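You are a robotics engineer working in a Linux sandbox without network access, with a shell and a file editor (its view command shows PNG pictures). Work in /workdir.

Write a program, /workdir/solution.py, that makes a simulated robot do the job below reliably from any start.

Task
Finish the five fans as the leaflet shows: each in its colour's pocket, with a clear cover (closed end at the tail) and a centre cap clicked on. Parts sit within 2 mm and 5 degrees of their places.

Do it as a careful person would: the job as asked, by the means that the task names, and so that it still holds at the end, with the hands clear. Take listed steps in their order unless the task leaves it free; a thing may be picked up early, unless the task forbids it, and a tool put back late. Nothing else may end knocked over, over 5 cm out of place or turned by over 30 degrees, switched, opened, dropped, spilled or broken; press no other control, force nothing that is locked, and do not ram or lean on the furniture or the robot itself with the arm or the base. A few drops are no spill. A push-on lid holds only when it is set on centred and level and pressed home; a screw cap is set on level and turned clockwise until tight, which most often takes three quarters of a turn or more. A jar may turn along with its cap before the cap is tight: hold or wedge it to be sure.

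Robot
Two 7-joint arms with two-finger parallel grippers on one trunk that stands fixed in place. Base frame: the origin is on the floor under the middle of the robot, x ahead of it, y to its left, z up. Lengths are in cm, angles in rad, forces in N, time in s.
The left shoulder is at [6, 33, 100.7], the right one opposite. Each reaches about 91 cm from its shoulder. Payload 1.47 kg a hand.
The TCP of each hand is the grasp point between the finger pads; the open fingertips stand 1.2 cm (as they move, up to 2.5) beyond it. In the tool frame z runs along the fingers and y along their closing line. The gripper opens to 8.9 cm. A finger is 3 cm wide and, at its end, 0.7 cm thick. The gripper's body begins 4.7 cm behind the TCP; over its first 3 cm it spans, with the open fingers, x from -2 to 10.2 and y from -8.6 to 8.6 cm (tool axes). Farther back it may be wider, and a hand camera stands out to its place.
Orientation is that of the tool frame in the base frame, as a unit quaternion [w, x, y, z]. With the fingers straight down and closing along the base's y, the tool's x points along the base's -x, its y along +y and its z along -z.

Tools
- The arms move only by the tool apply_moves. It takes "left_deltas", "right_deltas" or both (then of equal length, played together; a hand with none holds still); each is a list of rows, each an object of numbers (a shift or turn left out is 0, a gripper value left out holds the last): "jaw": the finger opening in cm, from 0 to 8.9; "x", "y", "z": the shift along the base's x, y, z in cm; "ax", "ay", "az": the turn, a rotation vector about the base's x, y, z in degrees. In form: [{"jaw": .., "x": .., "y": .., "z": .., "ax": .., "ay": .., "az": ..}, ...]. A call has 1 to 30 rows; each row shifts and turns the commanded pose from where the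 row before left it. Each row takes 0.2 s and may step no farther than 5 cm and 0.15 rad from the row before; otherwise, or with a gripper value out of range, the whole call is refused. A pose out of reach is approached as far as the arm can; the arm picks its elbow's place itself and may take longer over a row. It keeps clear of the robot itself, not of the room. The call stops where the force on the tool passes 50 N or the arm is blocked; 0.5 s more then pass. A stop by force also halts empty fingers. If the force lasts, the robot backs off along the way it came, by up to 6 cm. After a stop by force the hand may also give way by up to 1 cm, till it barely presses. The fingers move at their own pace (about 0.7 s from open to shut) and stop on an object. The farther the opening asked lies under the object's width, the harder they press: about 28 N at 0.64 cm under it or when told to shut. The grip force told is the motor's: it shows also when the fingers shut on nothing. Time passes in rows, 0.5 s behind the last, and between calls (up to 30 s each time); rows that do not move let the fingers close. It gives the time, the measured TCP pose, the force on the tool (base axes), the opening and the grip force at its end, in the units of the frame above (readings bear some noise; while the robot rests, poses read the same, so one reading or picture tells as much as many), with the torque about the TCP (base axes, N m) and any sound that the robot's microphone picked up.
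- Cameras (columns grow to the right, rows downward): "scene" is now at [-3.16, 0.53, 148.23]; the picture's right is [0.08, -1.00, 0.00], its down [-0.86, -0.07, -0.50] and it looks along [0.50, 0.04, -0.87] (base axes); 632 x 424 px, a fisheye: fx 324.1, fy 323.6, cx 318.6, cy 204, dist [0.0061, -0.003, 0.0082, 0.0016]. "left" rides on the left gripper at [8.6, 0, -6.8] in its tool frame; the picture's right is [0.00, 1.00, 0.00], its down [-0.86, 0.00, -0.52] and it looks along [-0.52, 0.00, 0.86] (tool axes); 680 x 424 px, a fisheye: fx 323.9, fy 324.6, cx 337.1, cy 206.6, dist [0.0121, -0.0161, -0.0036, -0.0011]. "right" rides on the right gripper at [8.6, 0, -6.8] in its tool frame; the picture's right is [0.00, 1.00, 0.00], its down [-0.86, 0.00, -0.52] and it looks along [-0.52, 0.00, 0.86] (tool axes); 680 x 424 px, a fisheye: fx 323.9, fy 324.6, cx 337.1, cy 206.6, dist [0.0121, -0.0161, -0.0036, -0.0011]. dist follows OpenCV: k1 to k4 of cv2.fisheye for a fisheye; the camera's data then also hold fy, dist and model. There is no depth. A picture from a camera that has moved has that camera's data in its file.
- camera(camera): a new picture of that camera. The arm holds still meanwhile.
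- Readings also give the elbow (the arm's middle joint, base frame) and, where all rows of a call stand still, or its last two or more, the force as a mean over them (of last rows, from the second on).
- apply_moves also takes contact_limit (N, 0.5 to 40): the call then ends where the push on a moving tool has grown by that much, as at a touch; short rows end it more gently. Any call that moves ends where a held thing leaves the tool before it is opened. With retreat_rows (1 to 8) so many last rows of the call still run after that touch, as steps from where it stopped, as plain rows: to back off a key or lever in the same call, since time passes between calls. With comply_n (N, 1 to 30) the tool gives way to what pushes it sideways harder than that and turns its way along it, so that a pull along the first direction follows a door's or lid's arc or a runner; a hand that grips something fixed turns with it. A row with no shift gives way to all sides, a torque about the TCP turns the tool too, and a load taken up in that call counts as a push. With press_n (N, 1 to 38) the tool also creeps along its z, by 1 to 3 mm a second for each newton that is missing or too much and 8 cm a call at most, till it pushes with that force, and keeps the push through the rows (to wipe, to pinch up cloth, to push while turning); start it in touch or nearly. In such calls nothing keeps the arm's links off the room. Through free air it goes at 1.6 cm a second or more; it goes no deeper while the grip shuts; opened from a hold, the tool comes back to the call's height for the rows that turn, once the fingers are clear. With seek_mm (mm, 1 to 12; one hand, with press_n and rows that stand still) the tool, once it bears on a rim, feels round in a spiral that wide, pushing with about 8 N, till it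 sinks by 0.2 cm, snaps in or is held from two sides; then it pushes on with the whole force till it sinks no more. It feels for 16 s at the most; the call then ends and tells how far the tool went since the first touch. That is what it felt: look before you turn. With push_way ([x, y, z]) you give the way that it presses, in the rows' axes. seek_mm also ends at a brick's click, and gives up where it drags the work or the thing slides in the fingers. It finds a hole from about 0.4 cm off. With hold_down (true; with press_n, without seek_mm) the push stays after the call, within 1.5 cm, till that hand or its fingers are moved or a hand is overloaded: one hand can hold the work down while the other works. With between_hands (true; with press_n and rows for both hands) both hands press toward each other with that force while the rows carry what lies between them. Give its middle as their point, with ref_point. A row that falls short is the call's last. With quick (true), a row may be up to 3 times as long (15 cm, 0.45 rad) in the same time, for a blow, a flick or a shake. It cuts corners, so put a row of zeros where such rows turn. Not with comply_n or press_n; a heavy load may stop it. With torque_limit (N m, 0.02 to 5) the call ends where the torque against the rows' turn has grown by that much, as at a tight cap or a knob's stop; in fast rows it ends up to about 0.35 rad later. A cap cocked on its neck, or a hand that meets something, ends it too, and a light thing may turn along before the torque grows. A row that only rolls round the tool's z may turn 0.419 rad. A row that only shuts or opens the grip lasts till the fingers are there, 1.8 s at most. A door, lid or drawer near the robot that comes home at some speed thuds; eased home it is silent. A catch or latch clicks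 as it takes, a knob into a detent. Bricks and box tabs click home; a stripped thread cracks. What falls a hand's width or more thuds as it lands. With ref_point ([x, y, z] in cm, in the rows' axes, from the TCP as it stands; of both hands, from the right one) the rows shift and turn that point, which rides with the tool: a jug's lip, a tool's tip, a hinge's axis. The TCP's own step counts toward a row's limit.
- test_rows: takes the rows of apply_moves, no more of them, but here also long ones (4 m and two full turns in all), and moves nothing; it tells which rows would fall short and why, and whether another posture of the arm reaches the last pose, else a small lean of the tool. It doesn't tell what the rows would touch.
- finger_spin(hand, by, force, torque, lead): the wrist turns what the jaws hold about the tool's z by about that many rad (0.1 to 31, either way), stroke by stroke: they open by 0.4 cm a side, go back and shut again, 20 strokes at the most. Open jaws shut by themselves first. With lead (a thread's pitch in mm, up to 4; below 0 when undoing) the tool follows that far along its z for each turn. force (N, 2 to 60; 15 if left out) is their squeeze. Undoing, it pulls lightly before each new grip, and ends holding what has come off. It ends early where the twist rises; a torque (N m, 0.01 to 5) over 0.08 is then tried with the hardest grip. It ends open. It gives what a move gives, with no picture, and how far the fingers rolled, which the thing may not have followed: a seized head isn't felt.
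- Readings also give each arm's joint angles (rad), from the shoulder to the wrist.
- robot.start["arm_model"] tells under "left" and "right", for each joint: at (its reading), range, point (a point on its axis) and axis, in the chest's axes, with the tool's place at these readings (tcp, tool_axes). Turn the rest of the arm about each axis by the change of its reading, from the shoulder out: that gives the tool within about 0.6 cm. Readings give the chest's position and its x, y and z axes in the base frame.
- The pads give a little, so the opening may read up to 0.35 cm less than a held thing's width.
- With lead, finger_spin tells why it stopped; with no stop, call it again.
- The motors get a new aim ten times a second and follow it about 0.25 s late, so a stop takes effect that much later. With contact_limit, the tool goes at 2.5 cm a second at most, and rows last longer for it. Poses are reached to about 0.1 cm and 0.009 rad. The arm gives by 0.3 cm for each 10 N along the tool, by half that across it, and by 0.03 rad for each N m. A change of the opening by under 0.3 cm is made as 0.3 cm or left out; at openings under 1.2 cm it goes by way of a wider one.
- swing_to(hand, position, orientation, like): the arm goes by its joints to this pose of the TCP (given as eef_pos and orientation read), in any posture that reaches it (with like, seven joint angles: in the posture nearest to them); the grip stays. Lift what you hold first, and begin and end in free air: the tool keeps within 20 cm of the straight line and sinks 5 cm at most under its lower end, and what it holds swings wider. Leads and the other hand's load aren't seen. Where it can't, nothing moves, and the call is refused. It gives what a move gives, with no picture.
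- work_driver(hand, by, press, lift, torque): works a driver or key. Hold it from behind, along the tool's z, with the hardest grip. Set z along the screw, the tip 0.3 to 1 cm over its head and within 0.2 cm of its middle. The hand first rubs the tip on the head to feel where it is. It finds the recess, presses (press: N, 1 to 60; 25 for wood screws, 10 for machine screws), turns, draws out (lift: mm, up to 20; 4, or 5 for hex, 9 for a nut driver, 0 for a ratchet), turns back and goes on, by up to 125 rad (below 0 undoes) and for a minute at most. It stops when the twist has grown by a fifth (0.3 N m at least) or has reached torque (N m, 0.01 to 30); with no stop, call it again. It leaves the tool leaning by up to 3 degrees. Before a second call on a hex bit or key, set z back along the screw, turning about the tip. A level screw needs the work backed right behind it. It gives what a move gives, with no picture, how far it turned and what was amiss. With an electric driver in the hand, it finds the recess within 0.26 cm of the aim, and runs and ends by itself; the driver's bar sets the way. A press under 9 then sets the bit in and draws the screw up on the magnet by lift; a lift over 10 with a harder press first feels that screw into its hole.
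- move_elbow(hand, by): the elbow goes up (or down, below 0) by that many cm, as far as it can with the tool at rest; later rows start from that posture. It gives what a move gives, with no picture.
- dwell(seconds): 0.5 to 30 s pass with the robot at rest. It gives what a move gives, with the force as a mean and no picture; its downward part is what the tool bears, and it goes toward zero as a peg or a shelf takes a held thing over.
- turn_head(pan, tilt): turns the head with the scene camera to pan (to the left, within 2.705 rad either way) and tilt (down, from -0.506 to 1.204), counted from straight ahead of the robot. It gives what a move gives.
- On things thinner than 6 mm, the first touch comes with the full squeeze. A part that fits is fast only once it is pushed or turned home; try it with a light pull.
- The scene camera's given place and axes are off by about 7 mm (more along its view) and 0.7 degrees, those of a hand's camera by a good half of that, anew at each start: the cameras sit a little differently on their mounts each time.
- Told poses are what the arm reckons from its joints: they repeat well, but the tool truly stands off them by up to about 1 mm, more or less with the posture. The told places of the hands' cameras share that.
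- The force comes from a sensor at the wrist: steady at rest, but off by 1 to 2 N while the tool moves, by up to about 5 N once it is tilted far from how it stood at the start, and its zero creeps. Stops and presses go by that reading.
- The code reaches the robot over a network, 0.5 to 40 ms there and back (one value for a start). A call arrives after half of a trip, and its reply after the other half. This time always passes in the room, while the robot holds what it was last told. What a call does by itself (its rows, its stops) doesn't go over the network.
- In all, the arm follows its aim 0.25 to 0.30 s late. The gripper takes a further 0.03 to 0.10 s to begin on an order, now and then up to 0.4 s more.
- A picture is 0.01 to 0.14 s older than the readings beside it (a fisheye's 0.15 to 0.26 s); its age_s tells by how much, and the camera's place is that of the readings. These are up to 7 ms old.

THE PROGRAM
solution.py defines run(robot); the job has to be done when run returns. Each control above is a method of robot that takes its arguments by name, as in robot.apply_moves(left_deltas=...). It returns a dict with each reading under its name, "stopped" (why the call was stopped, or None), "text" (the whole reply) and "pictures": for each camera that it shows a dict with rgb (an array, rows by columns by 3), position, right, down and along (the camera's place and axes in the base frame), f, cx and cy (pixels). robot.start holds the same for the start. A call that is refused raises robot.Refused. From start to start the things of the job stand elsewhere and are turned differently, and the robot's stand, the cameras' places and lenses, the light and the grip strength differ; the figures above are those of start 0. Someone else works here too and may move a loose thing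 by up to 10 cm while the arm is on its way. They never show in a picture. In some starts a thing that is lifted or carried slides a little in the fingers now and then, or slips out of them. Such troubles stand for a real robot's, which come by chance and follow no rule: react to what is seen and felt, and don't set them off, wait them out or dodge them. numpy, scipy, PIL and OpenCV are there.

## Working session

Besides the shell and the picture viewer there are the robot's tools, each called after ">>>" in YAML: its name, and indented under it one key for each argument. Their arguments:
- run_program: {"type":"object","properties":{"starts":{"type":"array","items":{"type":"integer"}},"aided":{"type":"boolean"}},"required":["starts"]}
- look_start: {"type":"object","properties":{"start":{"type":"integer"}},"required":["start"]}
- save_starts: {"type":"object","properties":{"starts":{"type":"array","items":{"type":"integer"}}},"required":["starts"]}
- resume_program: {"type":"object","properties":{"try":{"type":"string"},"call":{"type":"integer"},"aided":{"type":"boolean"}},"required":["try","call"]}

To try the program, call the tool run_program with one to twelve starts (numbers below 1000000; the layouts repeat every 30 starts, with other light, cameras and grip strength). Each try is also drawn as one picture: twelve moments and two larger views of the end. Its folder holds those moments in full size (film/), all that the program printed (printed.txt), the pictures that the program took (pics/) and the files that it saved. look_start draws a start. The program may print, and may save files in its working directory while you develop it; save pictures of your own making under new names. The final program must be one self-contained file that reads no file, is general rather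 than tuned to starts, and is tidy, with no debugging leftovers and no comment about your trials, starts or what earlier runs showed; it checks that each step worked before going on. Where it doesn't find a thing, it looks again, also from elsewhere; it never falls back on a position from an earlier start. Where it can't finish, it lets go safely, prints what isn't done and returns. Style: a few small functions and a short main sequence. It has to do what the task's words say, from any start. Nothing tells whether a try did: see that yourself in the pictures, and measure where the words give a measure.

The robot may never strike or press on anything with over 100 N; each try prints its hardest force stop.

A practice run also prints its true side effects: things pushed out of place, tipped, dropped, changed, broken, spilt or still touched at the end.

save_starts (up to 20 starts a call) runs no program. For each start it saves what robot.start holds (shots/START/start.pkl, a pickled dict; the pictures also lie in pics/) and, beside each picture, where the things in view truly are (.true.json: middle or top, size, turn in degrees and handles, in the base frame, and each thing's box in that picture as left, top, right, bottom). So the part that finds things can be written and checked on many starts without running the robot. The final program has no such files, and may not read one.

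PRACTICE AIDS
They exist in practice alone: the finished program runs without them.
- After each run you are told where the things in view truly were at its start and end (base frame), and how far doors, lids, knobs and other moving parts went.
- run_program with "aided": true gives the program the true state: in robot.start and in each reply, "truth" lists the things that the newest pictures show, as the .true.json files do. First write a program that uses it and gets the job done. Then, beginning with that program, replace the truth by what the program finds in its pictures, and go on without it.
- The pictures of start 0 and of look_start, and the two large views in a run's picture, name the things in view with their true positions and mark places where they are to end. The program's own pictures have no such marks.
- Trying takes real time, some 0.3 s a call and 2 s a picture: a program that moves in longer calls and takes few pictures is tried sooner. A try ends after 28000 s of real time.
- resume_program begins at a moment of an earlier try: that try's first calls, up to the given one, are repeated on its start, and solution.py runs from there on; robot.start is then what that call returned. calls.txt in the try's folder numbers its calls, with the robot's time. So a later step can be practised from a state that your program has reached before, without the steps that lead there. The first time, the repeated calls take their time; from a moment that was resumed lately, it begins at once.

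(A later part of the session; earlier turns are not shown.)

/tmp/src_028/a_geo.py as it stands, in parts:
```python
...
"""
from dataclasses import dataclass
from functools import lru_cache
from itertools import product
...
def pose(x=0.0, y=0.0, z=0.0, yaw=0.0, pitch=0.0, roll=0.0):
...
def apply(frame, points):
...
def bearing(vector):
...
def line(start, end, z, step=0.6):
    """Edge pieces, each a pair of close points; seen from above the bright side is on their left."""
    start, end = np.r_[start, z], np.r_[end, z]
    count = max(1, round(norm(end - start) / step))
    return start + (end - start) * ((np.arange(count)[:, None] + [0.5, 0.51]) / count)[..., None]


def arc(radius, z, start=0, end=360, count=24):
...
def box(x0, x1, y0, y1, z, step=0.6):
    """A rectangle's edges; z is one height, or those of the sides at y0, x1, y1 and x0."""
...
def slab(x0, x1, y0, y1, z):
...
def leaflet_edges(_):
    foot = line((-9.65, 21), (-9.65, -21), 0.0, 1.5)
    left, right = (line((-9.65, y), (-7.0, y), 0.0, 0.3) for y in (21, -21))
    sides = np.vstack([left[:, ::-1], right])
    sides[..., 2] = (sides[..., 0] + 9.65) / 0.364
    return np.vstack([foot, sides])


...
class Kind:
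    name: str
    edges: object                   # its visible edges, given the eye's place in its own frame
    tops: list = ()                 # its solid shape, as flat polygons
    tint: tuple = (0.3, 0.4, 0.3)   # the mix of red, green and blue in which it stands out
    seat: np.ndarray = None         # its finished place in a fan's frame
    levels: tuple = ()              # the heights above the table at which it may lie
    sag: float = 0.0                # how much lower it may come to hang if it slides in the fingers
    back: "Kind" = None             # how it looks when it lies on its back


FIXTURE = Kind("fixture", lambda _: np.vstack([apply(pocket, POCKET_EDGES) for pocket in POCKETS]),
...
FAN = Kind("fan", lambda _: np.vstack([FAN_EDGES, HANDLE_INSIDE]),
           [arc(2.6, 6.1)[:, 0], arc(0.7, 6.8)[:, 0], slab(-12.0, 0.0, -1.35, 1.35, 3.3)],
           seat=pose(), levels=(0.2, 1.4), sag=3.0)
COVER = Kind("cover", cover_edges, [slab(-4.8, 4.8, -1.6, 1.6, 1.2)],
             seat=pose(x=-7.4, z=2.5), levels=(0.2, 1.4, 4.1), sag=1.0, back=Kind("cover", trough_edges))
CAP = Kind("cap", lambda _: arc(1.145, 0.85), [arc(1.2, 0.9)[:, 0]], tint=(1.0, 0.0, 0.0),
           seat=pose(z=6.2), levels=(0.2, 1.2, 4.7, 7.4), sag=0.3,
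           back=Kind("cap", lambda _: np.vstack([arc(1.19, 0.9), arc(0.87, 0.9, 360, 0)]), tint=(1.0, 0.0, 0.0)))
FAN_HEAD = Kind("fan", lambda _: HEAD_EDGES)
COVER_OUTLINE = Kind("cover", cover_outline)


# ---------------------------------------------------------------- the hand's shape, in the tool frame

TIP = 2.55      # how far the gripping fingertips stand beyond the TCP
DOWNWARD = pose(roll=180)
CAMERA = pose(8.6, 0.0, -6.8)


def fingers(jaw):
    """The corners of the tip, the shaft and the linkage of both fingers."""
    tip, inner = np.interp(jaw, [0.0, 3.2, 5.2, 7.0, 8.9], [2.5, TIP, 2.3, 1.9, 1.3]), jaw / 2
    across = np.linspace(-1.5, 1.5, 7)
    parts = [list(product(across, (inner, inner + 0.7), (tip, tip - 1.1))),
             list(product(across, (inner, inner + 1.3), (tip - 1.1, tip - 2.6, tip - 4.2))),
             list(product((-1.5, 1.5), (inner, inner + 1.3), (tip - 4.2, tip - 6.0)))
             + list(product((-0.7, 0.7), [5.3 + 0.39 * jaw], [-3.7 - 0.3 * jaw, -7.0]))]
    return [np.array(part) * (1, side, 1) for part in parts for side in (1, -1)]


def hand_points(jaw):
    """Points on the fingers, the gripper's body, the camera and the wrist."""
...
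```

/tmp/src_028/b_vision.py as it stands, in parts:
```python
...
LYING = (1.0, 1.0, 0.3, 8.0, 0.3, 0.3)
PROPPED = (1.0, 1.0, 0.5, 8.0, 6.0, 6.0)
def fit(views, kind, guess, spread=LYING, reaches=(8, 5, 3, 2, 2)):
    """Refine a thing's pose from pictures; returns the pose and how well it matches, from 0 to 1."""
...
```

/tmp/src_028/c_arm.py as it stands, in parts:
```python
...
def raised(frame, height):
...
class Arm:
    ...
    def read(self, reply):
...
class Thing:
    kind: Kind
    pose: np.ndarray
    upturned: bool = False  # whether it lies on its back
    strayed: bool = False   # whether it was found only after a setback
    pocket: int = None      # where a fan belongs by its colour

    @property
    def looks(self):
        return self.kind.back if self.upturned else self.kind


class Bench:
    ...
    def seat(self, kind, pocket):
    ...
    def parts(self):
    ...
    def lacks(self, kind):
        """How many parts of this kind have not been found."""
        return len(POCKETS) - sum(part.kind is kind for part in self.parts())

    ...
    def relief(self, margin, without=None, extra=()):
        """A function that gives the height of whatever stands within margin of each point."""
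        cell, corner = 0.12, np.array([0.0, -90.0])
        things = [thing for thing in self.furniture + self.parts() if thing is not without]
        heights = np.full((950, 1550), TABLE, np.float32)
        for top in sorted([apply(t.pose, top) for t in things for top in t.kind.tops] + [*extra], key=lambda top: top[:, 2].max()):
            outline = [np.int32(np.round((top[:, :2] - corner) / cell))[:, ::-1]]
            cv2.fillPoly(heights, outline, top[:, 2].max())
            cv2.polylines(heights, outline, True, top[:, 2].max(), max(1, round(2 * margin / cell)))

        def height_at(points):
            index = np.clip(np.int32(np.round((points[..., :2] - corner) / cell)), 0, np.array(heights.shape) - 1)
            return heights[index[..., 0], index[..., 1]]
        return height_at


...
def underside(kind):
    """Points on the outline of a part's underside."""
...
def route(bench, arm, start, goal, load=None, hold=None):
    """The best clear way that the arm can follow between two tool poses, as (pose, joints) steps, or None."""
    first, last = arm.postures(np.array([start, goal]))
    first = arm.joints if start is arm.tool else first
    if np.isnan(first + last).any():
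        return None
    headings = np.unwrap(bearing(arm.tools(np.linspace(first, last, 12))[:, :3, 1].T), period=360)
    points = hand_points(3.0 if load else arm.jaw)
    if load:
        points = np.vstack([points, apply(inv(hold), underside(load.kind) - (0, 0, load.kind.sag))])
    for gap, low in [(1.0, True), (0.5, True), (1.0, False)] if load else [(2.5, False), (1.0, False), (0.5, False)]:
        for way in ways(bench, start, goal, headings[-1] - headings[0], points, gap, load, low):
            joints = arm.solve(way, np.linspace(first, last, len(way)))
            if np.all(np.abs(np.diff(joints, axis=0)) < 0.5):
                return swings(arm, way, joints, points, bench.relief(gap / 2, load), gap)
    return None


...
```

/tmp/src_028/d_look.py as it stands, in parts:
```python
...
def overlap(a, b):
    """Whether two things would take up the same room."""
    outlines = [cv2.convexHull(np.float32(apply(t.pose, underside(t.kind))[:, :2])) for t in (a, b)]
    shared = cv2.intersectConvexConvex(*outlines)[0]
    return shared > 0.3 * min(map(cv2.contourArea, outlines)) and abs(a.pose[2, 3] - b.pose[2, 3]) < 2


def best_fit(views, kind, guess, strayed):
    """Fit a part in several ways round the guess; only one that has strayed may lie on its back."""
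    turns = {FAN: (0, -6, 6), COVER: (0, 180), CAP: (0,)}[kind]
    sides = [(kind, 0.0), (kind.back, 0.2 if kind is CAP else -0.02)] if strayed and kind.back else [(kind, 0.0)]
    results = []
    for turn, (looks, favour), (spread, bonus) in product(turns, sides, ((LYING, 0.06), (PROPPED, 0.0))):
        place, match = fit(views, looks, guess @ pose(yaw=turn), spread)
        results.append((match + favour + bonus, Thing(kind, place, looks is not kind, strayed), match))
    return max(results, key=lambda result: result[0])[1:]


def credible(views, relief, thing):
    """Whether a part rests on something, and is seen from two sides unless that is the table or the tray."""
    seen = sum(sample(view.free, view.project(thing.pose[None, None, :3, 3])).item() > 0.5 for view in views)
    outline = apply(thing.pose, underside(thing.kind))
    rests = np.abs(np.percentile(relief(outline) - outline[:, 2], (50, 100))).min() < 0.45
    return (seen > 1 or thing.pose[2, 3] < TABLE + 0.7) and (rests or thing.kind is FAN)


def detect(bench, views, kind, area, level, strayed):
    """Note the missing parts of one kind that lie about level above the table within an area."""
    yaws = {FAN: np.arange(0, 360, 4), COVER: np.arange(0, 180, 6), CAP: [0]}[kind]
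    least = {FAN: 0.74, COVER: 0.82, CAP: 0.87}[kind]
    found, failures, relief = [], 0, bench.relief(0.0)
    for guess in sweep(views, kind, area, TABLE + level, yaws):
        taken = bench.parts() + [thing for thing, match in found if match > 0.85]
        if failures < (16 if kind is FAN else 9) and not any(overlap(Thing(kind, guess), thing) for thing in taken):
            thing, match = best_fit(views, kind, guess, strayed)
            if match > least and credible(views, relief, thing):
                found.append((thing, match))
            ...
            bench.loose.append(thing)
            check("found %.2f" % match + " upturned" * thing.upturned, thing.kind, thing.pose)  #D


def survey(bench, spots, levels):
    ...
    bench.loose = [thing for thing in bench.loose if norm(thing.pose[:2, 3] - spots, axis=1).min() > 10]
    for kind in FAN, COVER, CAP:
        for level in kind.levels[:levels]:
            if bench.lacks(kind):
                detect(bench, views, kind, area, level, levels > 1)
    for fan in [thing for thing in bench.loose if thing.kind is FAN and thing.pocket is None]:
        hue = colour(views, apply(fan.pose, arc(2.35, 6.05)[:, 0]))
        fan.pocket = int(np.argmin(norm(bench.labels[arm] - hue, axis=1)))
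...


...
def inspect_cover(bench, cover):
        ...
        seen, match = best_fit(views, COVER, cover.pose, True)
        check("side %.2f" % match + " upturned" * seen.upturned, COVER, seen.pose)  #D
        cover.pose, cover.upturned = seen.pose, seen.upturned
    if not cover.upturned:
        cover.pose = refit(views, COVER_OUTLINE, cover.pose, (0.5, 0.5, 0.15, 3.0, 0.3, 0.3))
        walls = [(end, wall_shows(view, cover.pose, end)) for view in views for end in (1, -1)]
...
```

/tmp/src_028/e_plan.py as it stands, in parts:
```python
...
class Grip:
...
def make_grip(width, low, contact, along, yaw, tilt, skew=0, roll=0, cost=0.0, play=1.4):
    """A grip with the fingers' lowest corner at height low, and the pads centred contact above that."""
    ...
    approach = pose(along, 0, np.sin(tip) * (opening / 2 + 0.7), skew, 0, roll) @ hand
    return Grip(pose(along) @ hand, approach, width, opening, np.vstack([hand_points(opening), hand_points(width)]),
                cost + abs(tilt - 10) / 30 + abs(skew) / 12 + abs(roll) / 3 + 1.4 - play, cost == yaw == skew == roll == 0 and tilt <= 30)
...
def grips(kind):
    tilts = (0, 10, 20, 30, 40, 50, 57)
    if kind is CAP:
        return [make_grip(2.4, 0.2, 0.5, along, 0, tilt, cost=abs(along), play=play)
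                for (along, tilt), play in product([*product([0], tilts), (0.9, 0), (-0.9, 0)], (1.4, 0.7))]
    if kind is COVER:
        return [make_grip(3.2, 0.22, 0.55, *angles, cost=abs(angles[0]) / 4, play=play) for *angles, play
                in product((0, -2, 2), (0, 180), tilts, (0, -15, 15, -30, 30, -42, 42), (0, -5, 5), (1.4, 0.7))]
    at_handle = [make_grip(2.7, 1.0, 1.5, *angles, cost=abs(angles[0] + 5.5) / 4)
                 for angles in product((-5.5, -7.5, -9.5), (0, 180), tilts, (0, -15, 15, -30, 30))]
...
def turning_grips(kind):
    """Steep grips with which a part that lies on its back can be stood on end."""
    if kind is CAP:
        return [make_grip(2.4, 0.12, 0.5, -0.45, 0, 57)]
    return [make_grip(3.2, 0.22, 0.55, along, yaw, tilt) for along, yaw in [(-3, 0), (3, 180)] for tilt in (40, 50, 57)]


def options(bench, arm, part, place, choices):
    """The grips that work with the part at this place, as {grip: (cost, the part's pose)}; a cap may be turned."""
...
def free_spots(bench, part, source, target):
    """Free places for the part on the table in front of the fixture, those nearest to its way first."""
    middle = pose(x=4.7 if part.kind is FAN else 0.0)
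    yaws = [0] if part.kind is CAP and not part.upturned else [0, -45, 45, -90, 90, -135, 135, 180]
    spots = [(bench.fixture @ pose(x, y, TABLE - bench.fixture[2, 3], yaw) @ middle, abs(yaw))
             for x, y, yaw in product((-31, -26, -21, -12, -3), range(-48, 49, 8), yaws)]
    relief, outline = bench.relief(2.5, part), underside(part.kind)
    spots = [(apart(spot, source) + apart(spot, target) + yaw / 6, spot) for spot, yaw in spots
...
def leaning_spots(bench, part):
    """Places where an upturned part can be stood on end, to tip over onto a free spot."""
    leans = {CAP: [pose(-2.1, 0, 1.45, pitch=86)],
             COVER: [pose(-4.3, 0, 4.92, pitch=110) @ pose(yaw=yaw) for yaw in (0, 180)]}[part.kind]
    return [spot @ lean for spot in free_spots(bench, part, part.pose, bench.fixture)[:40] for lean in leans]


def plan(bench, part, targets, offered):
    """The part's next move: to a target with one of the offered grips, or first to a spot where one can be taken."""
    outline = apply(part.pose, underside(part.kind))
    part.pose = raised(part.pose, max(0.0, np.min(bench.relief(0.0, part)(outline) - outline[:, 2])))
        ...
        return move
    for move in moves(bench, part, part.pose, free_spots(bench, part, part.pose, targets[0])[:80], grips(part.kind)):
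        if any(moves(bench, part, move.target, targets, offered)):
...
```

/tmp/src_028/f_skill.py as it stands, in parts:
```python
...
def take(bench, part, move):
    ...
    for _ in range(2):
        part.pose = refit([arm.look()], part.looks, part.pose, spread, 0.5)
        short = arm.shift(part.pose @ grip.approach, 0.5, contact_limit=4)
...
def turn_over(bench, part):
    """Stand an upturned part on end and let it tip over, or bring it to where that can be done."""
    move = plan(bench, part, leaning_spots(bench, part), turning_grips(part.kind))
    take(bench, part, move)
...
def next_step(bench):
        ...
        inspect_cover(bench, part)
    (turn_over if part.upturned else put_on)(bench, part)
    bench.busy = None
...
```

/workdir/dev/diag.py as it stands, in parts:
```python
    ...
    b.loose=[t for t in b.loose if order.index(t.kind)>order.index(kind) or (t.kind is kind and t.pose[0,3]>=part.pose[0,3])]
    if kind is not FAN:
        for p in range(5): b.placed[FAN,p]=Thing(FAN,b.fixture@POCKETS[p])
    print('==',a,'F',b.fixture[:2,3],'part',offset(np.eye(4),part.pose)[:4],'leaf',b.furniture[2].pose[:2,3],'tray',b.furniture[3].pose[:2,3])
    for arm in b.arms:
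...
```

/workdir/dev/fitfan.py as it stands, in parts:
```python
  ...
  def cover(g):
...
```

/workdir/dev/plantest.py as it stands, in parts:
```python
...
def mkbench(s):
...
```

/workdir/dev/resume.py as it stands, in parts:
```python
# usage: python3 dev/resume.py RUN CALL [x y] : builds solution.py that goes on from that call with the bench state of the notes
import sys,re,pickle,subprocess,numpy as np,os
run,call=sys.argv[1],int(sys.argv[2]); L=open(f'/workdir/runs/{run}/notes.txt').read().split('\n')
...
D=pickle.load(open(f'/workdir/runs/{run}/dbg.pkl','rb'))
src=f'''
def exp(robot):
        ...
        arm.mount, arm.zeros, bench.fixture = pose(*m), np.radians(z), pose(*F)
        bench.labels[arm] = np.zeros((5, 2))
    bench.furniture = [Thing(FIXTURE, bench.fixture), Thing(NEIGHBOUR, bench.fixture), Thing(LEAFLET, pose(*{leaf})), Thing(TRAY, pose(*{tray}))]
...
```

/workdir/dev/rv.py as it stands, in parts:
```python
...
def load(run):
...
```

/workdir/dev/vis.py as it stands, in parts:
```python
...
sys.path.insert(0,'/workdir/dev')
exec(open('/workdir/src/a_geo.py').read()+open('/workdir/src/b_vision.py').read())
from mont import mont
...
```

View /workdir/v/a2.png

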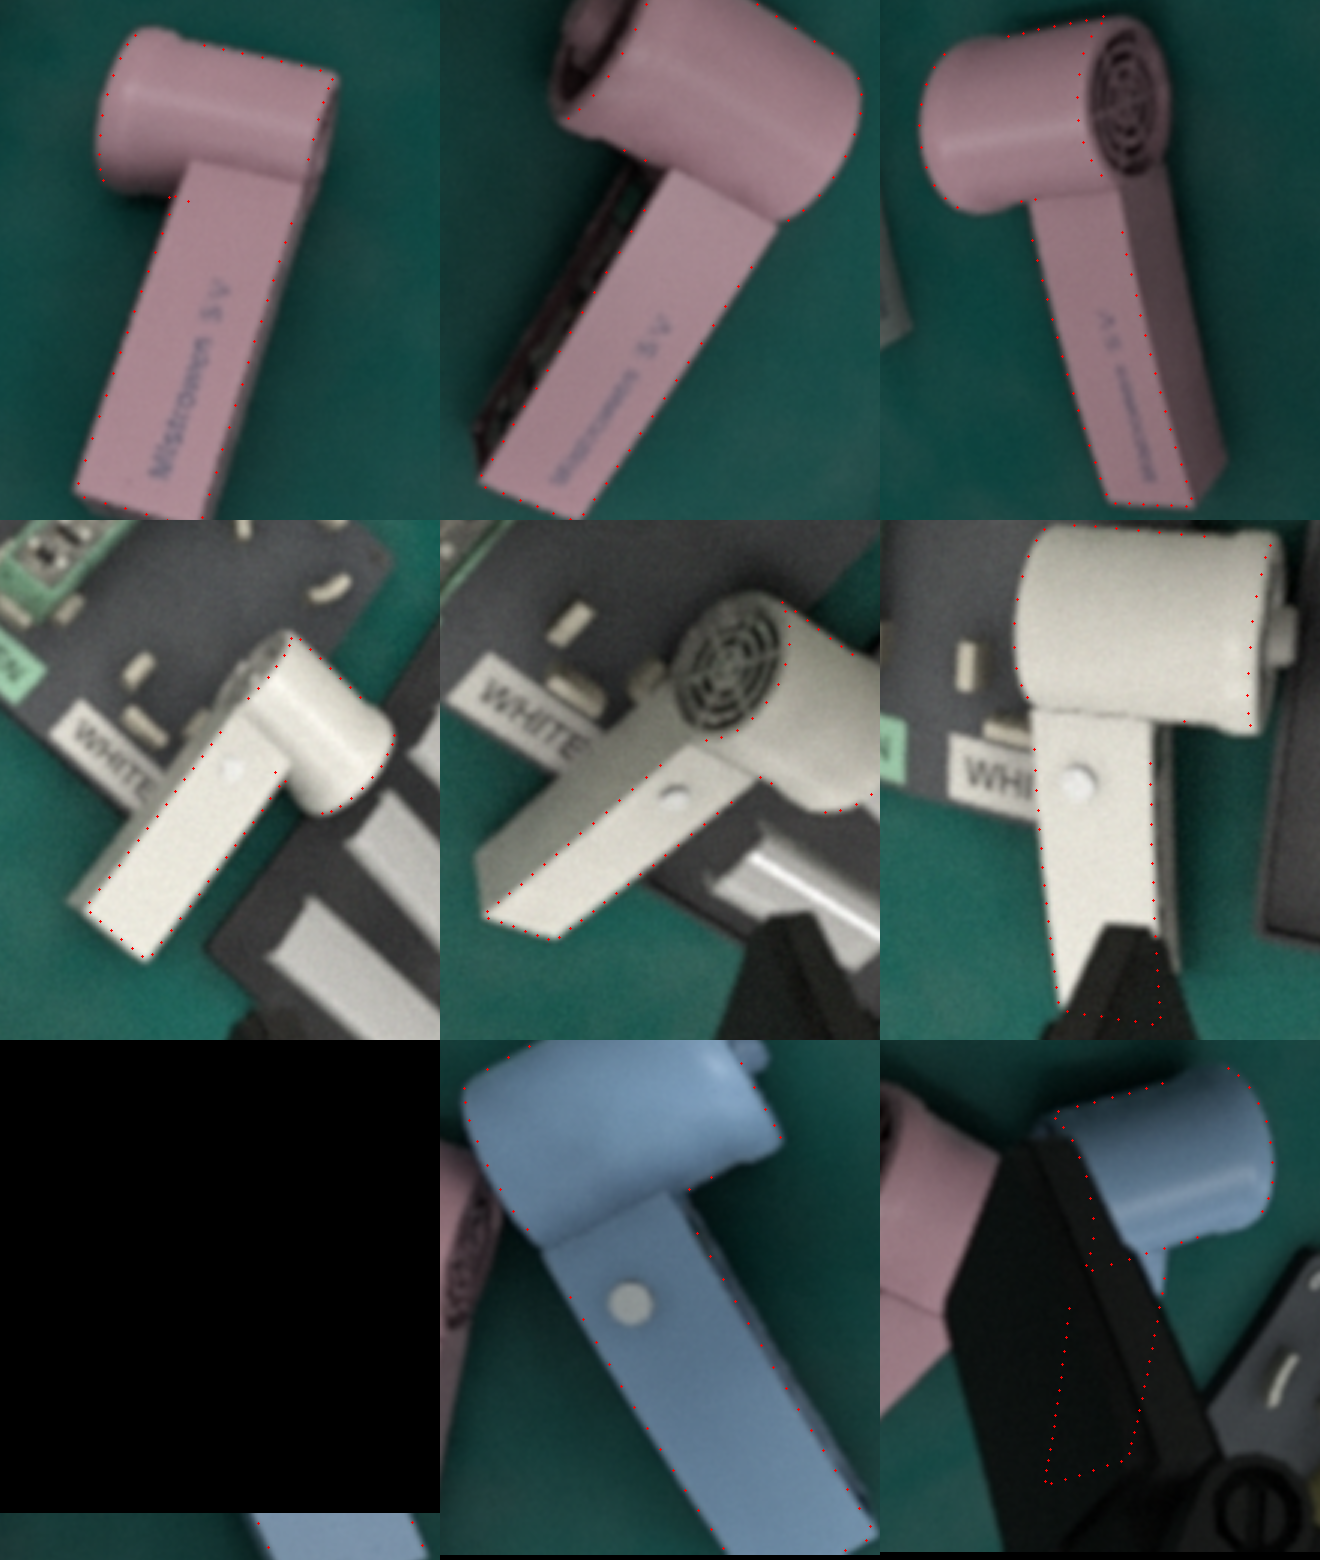

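```bash
cd /workdir && python3 - <<'EOF'
def sub(p,pairs):
    s=open(p).read()
    for a,b in pairs:
        assert s.count(a)==1,(p,a,s.count(a))
        s=s.replace(a,b)
    open(p,'w').write(s)
sub('src/a_geo.py',[
("from dataclasses import dataclass\n","from dataclasses import dataclass, replace\n"),
('''    """Edge pieces, each a pair of close points; seen from above the bright side is on their left."""
    start, end = np.r_[start, z], np.r_[end, z]
''','''    """Edge pieces, each a pair of close points with the bright side on their left; z is one height or two."""
    start, end = np.c_[[start, end], np.broadcast_to(z, 2)]
'''),
('''    foot = line((-9.65, 21), (-9.65, -21), 0.0, 1.5)
    left, right = (line((-9.65, y), (-7.0, y), 0.0, 0.3) for y in (21, -21))
    sides = np.vstack([left[:, ::-1], right])
    sides[..., 2] = (sides[..., 0] + 9.65) / 0.364
    return np.vstack([foot, sides])
''','''    return np.vstack([line((-7.0, 21), (-9.65, 21), (7.28, 0.0), 0.86), line((-9.65, 21), (-9.65, -21), 0.0, 1.5),
                      line((-9.65, -21), (-7.0, -21), (0.0, 7.28), 0.86)])
'''),
('''    back: "Kind" = None             # how it looks when it lies on its back
''','''    back: "Kind" = None             # how it looks when it lies on its back
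    lie: np.ndarray = None          # for a fan on its side: the fan's own frame in the level frame under it
'''),
('''seat=pose(x=-7.4, z=2.5), levels=(0.2, 1.4, 4.1), sag=1.0, back=Kind("cover", trough_edges))
''','''seat=pose(x=-7.4, z=2.5), levels=(0.2, 1.4, 4.1), sag=1.0)
'''),
('''levels=(0.2, 1.2, 4.7, 7.4), sag=0.3,
           back=Kind("cap", lambda _: np.vstack([arc(1.19, 0.9), arc(0.87, 0.9, 360, 0)]), tint=(1.0, 0.0, 0.0)))
''','''levels=(0.2, 1.2, 4.7, 7.4), sag=0.3)
COVER.back = replace(COVER, edges=trough_edges)
CAP.back = replace(CAP, edges=lambda _: np.vstack([arc(1.19, 0.9), arc(0.87, 0.9, 360, 0)]))
'''),
('''COVER_OUTLINE = Kind("cover", cover_outline)
''','''COVER_OUTLINE = Kind("cover", cover_outline)
PARTS = {kind.name: kind for kind in (FAN, COVER, CAP)}


def toppled_fan(side):
    """A fan that lies with its top to the left (1) or right (-1): the upper face of its handle and its barrel."""
    lie = pose(y=-1.65 * side, z=2.5, pitch=-5.5, roll=-88 * side)
    face = box(-12.0, -3.0, -1.67, 1.67, 0.0)[np.r_[0:15, 21:42]]
    face = apply(pose(y=-1.35 * side, z=1.63, roll=90 * side), face)
    barrel = np.vstack([arc(2.45, -0.05, -70, 70, 10), line((0.2, 2.44), (0.2, 2.44), (0.2, 4.4)),
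                        arc(2.5, 6.15, 70, -70, 10), line((0.2, -2.44), (0.2, -2.44), (4.4, 0.2))])

    def edges(eye):
        seen = apply(pose(yaw=bearing(inv(lie) @ np.r_[eye, 1.0])), barrel)
        return apply(lie, np.vstack([face, seen[(seen[:, 0, 0] > -1.8) | (seen[:, 0, 2] > 3.5)]]))

    tops = [slab(-2.6, 2.6, -1.7 * side, 5.1 * side, 5.1), slab(-12.0, 0.0, -1.7, 1.7, 3.7)]
    return replace(FAN, edges=edges, tops=tops, lie=lie)


TOPPLED_FANS = [toppled_fan(1), toppled_fan(-1)]
'''),
])
sub('src/c_arm.py',[
('''    kind: Kind
    pose: np.ndarray
    upturned: bool = False  # whether it lies on its back
''','''    shape: Kind             # its kind, or what that looks like the way it has fallen
    pose: np.ndarray
'''),
('''    def looks(self):
        return self.kind.back if self.upturned else self.kind
''','''    def kind(self):
        return PARTS.get(self.shape.name, self.shape)

    @property
    def fallen(self):
        return self.shape is not self.kind
'''),
("for top in t.kind.tops]","for top in t.shape.tops]"),
('''        points = np.vstack([points, apply(inv(hold), underside(load.kind) - (0, 0, load.kind.sag))])
''','''        body = np.vstack([underside(load.shape) - (0, 0, load.kind.sag), *load.shape.tops])
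        points = np.vstack([points, apply(inv(hold), body)])
'''),
])
sub('src/d_look.py',[
("underside(t.kind))[:, :2]","underside(t.shape))[:, :2]"),
('''    turns = {FAN: (0, -6, 6), COVER: (0, 180), CAP: (0,)}[kind]
''','''    turns = {COVER: (0, 180), CAP: (0,)}.get(kind, (0, -6, 6))
'''),
('''    for turn, (looks, favour), (spread, bonus) in product(turns, sides, ((LYING, 0.06), (PROPPED, 0.0))):
        place, match = fit(views, looks, guess @ pose(yaw=turn), spread)
        results.append((match + favour + bonus, Thing(kind, place, looks is not kind, strayed), match))
''','''    for turn, (shape, favour), (spread, bonus) in product(turns, sides, ((LYING, 0.06), (PROPPED, 0.0))):
        place, match = fit(views, shape, guess @ pose(yaw=turn), spread)
        results.append((match + favour + bonus, Thing(shape, place, strayed), match))
'''),
("underside(thing.kind))","underside(thing.shape))"),
('''    yaws = {FAN: np.arange(0, 360, 4), COVER: np.arange(0, 180, 6), CAP: [0]}[kind]
    least = {FAN: 0.74, COVER: 0.82, CAP: 0.87}[kind]
''','''    yaws = {COVER: np.arange(0, 180, 6), CAP: [0]}.get(kind, np.arange(0, 360, 4))
    least = {FAN: 0.74, CAP: 0.87}.get(kind, 0.82)
'''),
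('''"found %.2f" % match + " upturned" * thing.upturned''','''"found %.2f" % match + " fallen" * thing.fallen'''),
('''    for kind in FAN, COVER, CAP:
        for level in kind.levels[:levels]:
            if bench.lacks(kind):
                detect(bench, views, kind, area, level, levels > 1)
    for fan in [thing for thing in bench.loose if thing.kind is FAN and thing.pocket is None]:
''','''    for kind in FAN, *(TOPPLED_FANS if levels > 1 else []), COVER, CAP:
        for level in kind.levels[:levels]:
            if bench.lacks(kind):
                detect(bench, views, kind, area, level, levels > 1)
    for fan in [thing for thing in bench.loose if thing.shape is FAN and thing.pocket is None]:
'''),
('''" upturned" * seen.upturned''','''" fallen" * seen.fallen'''),
('''        cover.pose, cover.upturned = seen.pose, seen.upturned
    if not cover.upturned:
''','''        cover.pose, cover.shape = seen.pose, seen.shape
    if not cover.fallen:
'''),
])
sub('src/c_arm.py',[("sum(part.kind is kind for part in self.parts())","sum(part.kind.name == kind.name for part in self.parts())")])
sub('src/e_plan.py',[
("hand_points(width)])","hand_points(width + 0.3)])"),
('''    """Steep grips with which a part that lies on its back can be stood on end."""
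    if kind is CAP:
        return [make_grip(2.4, 0.12, 0.5, -0.45, 0, 57)]
    return [make_grip(3.2, 0.22, 0.55, along, yaw, tilt) for along, yaw in [(-3, 0), (3, 180)] for tilt in (40, 50, 57)]
''','''    """Steep grips, with which a fallen cap or cover can be stood on end, or a toppled fan rolled up by its head."""
    if kind is CAP.back:
        return [make_grip(2.4, 0.12, 0.5, -0.45, 0, 57)]
    if kind is COVER.back:
        return [make_grip(3.2, 0.22, 0.55, along, yaw, tilt) for along, yaw in [(-3, 0), (3, 180)] for tilt in (40, 50, 57)]
    found = []
    for yaw, aside, tilt in product((90, -90), range(-25, 26, 10), (35, 47, 60, 75, 90)):
        hand = kind.lie @ pose(z=5.5, yaw=yaw + aside) @ pose(pitch=tilt * np.sign(yaw * kind.lie[1, 2])) @ DOWNWARD @ pose(z=1.1 - TIP)
        found.append(Grip(hand, hand, 5.1, 6.6, hand_points(6.6), abs(aside) / 20 + tilt / 100, False))
    return found
'''),
("part.kind is CAP and not part.upturned else","part.shape is CAP else"),
("bench.relief(2.5, part), underside(part.kind)","bench.relief(2.5, part), underside(part.kind)"),
('''    """Places where an upturned part can be stood on end, to tip over onto a free spot."""
    leans = {CAP: [pose(-2.1, 0, 1.45, pitch=86)],
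             COVER: [pose(-4.3, 0, 4.92, pitch=110) @ pose(yaw=yaw) for yaw in (0, 180)]}[part.kind]
    return [spot @ lean for spot in free_spots(bench, part, part.pose, bench.fixture)[:40] for lean in leans]
''','''    """Places where a fallen part can be let go, so that it tips onto a free spot the right way up."""
    spots = free_spots(bench, part, part.pose, bench.fixture)[:40]
    if part.kind is FAN:
        lie = part.shape.lie
        return [spot @ pose(z=0.042 * lean, roll=-lean * np.sign(lie[1, 2])) @ inv(lie) for lean in (0, 12, 24) for spot in spots]
    leans = {CAP: [pose(-2.1, 0, 1.45, pitch=86)],
             COVER: [pose(-4.3, 0, 4.92, pitch=110) @ pose(yaw=yaw) for yaw in (0, 180)]}[part.kind]
    return [spot @ lean for spot in spots for lean in leans]
'''),
("outline = apply(part.pose, underside(part.kind))","outline = apply(part.pose, underside(part.shape))"),
("[:80], grips(part.kind)):","[:80], grips(part.shape)):"),
('''    if kind is CAP:
        return [make_grip(2.4, 0.2''','''    if kind.name == "cap":
        return [make_grip(2.4, 0.2'''),
('''    if kind is COVER:
        return [make_grip(3.2, 0.22, 0.55, *angles''','''    if kind.name == "cover":
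        return [make_grip(3.2, 0.22, 0.55, *angles'''),
('''    at_handle = [make_grip(2.7''','''    if kind is not FAN:
        return [make_grip(3.3, 1.0, 1.5, -7.5, yaw, tilt) for yaw, tilt in product((0, 180), tilts[:4])]
    at_handle = [make_grip(2.7'''),
])
sub('src/f_skill.py',[
("part.looks, part.pose","part.shape, part.pose"),
('''"""Stand an upturned part on end and let it tip over, or bring it to where that can be done."""''','''"""Set a fallen part the right way up, or bring it to where that can be done."""'''),
("turning_grips(part.kind))","turning_grips(part.shape))"),
("if part.upturned else","if part.fallen else"),
])
EOF
./build.sh; grep -n "upturned\|\.looks" src/*.py dev/plantest.py dev/turntest.py; cat dev/turntest.py
```

```text
1318 solution.py
dev/turntest.py:16:        keep=old.pose; old.pose=P; old.upturned=True; t0=time.time()
dev/turntest.py:20:        old.pose=keep; old.upturned=False
import sys; sys.path.insert(0,'dev')
exec(open('dev/plantest.py').read().split("if __name__")[0])
rng=np.random.default_rng(1)
for s in map(int,sys.argv[1:]):
    b=mkbench(s); b.loose=[t for t in b.loose if t.kind is not FAN]
    for n in range(5): b.placed[FAN,n]=Thing(FAN,b.seat(FAN,n))
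    out=[]
    for kind in COVER,CAP:
      for k in range(4):
        old=[t for t in b.loose if t.kind is kind][k%3]
        if k==0: P=old.pose
        else:
            while 1:
                P=pose(rng.uniform(36,52),rng.uniform(-35,25),74,rng.uniform(0,360))
                if b.relief(0.3)(apply(P,underside(kind))).max()==74: break
        keep=old.pose; old.pose=P; old.upturned=True; t0=time.time()
        try:
            m=plan(b,old,leaning_spots(b,old),turning_grips(kind)); n=m.number; out.append(f"{kind.name}@{P[:2,3].round()} {m.arm.name[0]} n={n} {time.time()-t0:.0f}s")
        except Setback as e: out.append(f'FAIL {e} {time.time()-t0:.0f}s')
        old.pose=keep; old.upturned=False
    print(s,' | '.join(out),flush=True)
```

```bash
cd /workdir && sed -i 's/pose(pitch=tilt \* np.sign(yaw \* kind.lie\[1, 2\]))/pose(pitch=-tilt * np.sign(yaw * kind.lie[1, 2]))/; s/bench.relief(2.5, part), underside(part.kind)/bench.relief(2.5, part), underside(part.shape)/' src/e_plan.py && ./build.sh && sed -i 's/old.upturned=True/old.shape=kind.back/; s/old.upturned=False/old.shape=kind/; s/turning_grips(kind)/turning_grips(old.shape)/' dev/turntest.py && cat > dev/fantest.py <<'EOF'
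import sys; sys.path.insert(0,'dev')
exec(open('dev/plantest.py').read().split("if __name__")[0])
for s in map(int,sys.argv[1:]):
    rng=np.random.default_rng(s)
    b=mkbench(s); fans=[t for t in b.loose if t.kind is FAN]; out=[]
    for n,t in zip((0,3),sorted(fans,key=lambda t:t.pose[0,3])): b.placed[FAN,n]=Thing(FAN,b.seat(FAN,n)); b.loose.remove(t)
    old=[t for t in b.loose if t.kind is FAN][0]
    for k in range(6):
        shape=TOPPLED_FANS[k%2]; rel=b.relief(0.1,old)
        while 1:
            P=b.fixture@pose(rng.uniform(-25,20),rng.uniform(-15,48),-1,rng.normal(0,40) if k<4 else rng.uniform(0,360))
            h=rel(apply(P,underside(shape))).max()
            if h<76.0: P=raised(P,h-74); break
        old.pose=P; old.shape=shape; t0=time.time()
        try:
            m=plan(b,old,leaning_spots(b,old),turning_grips(shape)); n=m.number
            T=m.source@m.grip.hold; U=m.target@m.grip.hold; tl=lambda T:np.degrees(np.arccos(-T[2,2]))*np.sign(T[2,0])
            out.append(f"{P[:2,3].round()} y{bearing(P[:,0]):.0f} {m.arm.name[0]} n={n} t{tl(T):.0f}>{tl(U):.0f} {time.time()-t0:.0f}s")
        except Setback as e: out.append(f'FAIL {P[:2,3].round()} y{bearing(P[:,0]):.0f} s{k%2} {time.time()-t0:.0f}s')
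    print(s,' | '.join(out),flush=True)
EOF
(timeout 560 python3 dev/fantest.py 0 2 4 6 > /tmp/f1.txt 2>&1 & timeout 560 python3 dev/fantest.py 3 5 7 9 > /tmp/f2.txt 2>&1; wait); cat /tmp/f1.txt /tmp/f2.txt
```

```text
1318 solution.py
0 [67.  9.] y26 l n=0 t41>-47 0s | [39. 43.] y14 l n=0 t53>-35 0s | [66. 38.] y-28 l n=1 t30>-60 0s | [80. 43.] y2 l n=80 t24>-52 1s | [46. 46.] y-165 l n=0 t53>-35 0s | [44. 34.] y-127 l n=0 t42>-47 0s
2 [50.  1.] y-17 l n=0 t53>-35 0s | [42. 20.] y46 l n=0 t41>-47 0s | [ 47. -15.] y11 r n=0 t53>-35 0s | [61. 38.] y16 l n=0 t41>-47 0s | [47. 38.] y-115 l n=0 t54>-35 0s | [ 43. -16.] y-107 r n=7 t42>-47 5s
4 [42. 25.] y-0 l n=0 t53>-35 0s | [46. 25.] y-26 l n=0 t53>-35 0s | [60. 30.] y-32 l n=0 t-42>47 0s | [48. 31.] y-8 l n=0 t53>-35 0s | [47. 16.] y130 l n=0 t53>-35 0s | [46.  1.] y-13 l n=0 t53>-35 1s
6 [60. 44.] y-6 l n=0 t53>-35 0s | [74.  3.] y26 r n=0 t-34>60 0s | [ 49. -15.] y22 r n=0 t53>-35 0s | [44. 44.] y-34 l n=0 t28>-60 0s | [ 79. -15.] y75 r n=0 t28>-60 0s | [49. -6.] y179 r n=0 t-53>35 0s
3 [47.  2.] y17 r n=0 t54>-35 0s | [48. 12.] y-14 l n=0 t53>-35 0s | [63. 24.] y-42 l n=0 t-42>47 0s | [75.  5.] y1 r n=0 t41>-47 0s | [53. 39.] y-123 l n=0 t-41>47 0s | [50. 31.] y105 l n=0 t41>-47 0s
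5 [80. 43.] y-10 l n=40 t-24>63 1s | [56. -5.] y4 r n=0 t53>-35 0s | [88. 33.] y-49 l n=None t30>30 0s | [63. 53.] y8 l n=0 t41>-47 0s | [56. 47.] y23 l n=0 t53>-35 0s | [74. 47.] y82 l n=81 t21>67 1s
7 [71. 44.] y-11 l n=2 t-30>60 0s | [53.  6.] y-40 r n=0 t53>-35 0s | [44. 39.] y-20 l n=0 t53>-35 0s | [64.  6.] y14 r n=0 t42>-47 0s | [71. 49.] y78 l n=0 t53>-35 0s | [66.  3.] y4 r n=40 t-24>63 1s
9 [44. 39.] y33 l n=0 t53>-35 0s | [57. 34.] y-16 l n=0 t53>-35 0s | [60. 25.] y-73 l n=0 t-28>60 0s | [49. 48.] y4 l n=0 t53>-35 0s | [78.  7.] y68 l n=0 t42>-47 0s | [51. 35.] y-118 l n=3 t42>-47 3s
```

```bash
cd /workdir && python3 - <<'EOF'
p='src/e_plan.py'; s=open(p).read()
a=s.index("    found = []\n    for yaw, aside, tilt"); b=s.index("def options")
s=s[:a]+'''    found, side = [], np.sign(kind.lie[1, 2])
    for tilt, aside in product((-45, -35, 55, 65, 75, 90), range(-25, 26, 10)):
        hand = kind.lie @ pose(0, 0, 5.5, 90 * side * np.sign(tilt) + aside, -tilt) @ DOWNWARD @ pose(z=1.1 - TIP)
        found.append(Grip(hand, hand, 5.1, 6.6, hand_points(6.6), abs(aside) / 20 + abs(tilt) / 100, False))
    return found


'''+s[b:]
open(p,'w').write(s)
p='dev/resume.py'; s=open(p).read()
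s=s.replace("src=f'''","""G={}; sys.argv_=sys.argv; exec(open('/workdir/dev/rv.py').read(),G); V,_=G['load'](run); labels=[]
for k,(m,F,z) in enumerate(cal):
    vs=[V[c] for c in V.calls[6*k:6*k+6]]
    for v in vs: v.frame=v.told@G['pose'](*m)
    border=G['box'](-15.05,-13.45,-2.55,2.55,0.0)[:,0]
    labels.append([G['colour'](vs,G['apply'](G['pose'](*F)@p,border)).tolist() for p in G['POCKETS']])
src=f'''""").replace("bench.labels[arm] = np.zeros((5, 2))","bench.labels[arm] = np.array({labels}[bench.arms.index(arm)])").replace("import sys,re","import subprocess; subprocess.run(['/workdir/build.sh'])\nimport sys,re")
open(p,'w').write(s)
EOF
./build.sh; (timeout 560 python3 dev/fantest.py 0 2 4 6 > /tmp/f1.txt 2>&1 & timeout 560 python3 dev/fantest.py 3 5 7 9 > /tmp/f2.txt 2>&1; wait); cat /tmp/f1.txt /tmp/f2.txt | grep -o "FAIL[^|]*\|n=[^0][^|]*"; python3 dev/resume.py 028_start90 172 53 -12; tail -22 solution.py | cut -c1-200
```

```text
1318 solution.py
n=40 t-13>63 1s 
n=81 t11>66 1s 
n=2 t44>-45 2s
n=40 t-24>63 1s 
n=None t30>30 0s 
n=81 t21>67 1s
n=1 t-30>65 0s 
n=3 t44>-45 3s
1318 solution.py
class _Spy:
    def __init__(s, robot): s._r = robot; s.start = robot.start; s.Refused = robot.Refused
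    def __getattr__(s, name):
        def call(**kw):
            r = getattr(s._r, name)(**kw); _S["calls"] += 1; _S["t"] = r.get("time", _S["t"])
            if name == "swing_to" and np.abs(np.array(r[kw["hand"] + "_joint angles"]) - kw["like"]).max() > 0.25: note("   >> unlike", np.array(kw["like"]), np.array(r[kw["hand"] + "_joint angles"]))
            if name == "camera": _S["truth"] = r.get("truth", [])
            heard = [l for l in r["text"].split("\n") if l.startswith("heard")]
            if heard or (r.get("stopped") and "contact_limit" not in kw and "seek_mm" not in kw): note("   >>", name, r.get("stopped"), heard)
            return r
        return call
_look = Arm.look
def _spy_look(arm):
    v = _look(arm); _S["views"].append((_S["calls"], arm.name, arm.mount, arm.tool, arm.jaw, _S["truth"])); _S.setdefault("fix", {})[_S["calls"]] = arm.misreckoning(arm.joints[None])[0]; return v
Arm.look = _spy_look
_run = run
def run(robot):
    _S["log"] = open("notes.txt", "w"); t0 = _time.process_time(); w0 = _time.time()
    try: _run(_Spy(robot))
    except Exception: note(_tb.format_exc()); print("CRASH", _tb.format_exc()[-400:])
    note("cpu", _time.process_time() - t0, "wall", _time.time() - w0)
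    _pickle.dump({k: _S[k] for k in ("views", "fits", "fix")}, open("dbg.pkl", "wb"))
```

>>> resume_program:
  try: "028_start90"
  call: 172
  aided: true

```text
start 90: the program ran to its end; ended at 1253 s after 717 calls; force stops 0; side effects: none; picture: runs/029_start90/film.png
truly, at the start (base frame, cm): unfinished fan middle [72.3, 42.5, 77.4], turned 78.0 degrees; unfinished fan middle [51.7, 32.7, 77.4], turned -90.0 degrees; unfinished fan middle [74.1, 33.6, 77.4], turned -90.0 degrees; unfinished fan middle [52.1, 43.6, 77.4], turned -81.0 degrees; unfinished fan middle [65.2, 54.7, 77.4], turned -79.0 degrees; handle cover middle [49.3, -23.1, 75.0], turned 3.0 degrees; centre cap middle [34.9, -29.6, 74.4], turned 51.0 degrees; handle cover middle [55.3, -23.1, 75.0], turned -2.0 degrees; centre cap middle [49.0, -41.1, 74.4], turned -68.0 degrees; handle cover middle [61.3, -23.1, 75.0], turned 1.0 degrees; centre cap middle [58.5, -40.3, 74.4], turned -146.0 degrees; handle cover middle [67.3, -23.1, 75.0], turned -4.0 degrees; centre cap middle [68.6, -38.3, 74.4], turned 66.0 degrees; handle cover middle [74.0, -24.2, 75.0], turned 169.0 degrees; centre cap middle [89.1, -30.0, 74.4], turned -25.0 degrees; flat parts tray middle [61.3, -25.2, 74.4], turned -90.0 degrees
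truly, at the end (base frame, cm): unfinished fan middle [58.7, 22.0, 78.4], turned -90.0 degrees; unfinished fan middle [58.7, 14.5, 78.4], turned -90.0 degrees; unfinished fan middle [58.7, 7.0, 78.4], turned -90.0 degrees; unfinished fan middle [58.7, -0.5, 78.4], turned -89.0 degrees; unfinished fan middle [58.7, -8.0, 78.4], turned -90.0 degrees; handle cover middle [55.9, 22.0, 78.1], turned -90.0 degrees; centre cap middle [63.4, 22.0, 81.7], turned 56.0 degrees; handle cover middle [55.9, 14.5, 78.1], turned -90.0 degrees; handle cover middle [55.9, 7.0, 78.1], turned -90.0 degrees; centre cap middle [63.4, 7.1, 81.7], turned -140.0 degrees; handle cover middle [55.9, -0.5, 78.1], turned -89.0 degrees; centre cap middle [63.4, -0.4, 81.7], turned 57.0 degrees; handle cover middle [55.9, -8.0, 78.1], turned -90.0 degrees; centre cap middle [63.4, -8.0, 81.7], turned -6.0 degrees; push button middle [49.8, 71.0, 74.4], turned -90.0 degrees; guard badge middle [56.3, 71.0, 74.5], turned -90.0 degrees
Setback: no hand can fetch the fan at [ 75. -13.].
Setback: the part slipped out of the fingers.
Setback: the cover is not where it should be.
Setback: the cover does not go in.
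Setback: the part slipped out of the fingers.
```

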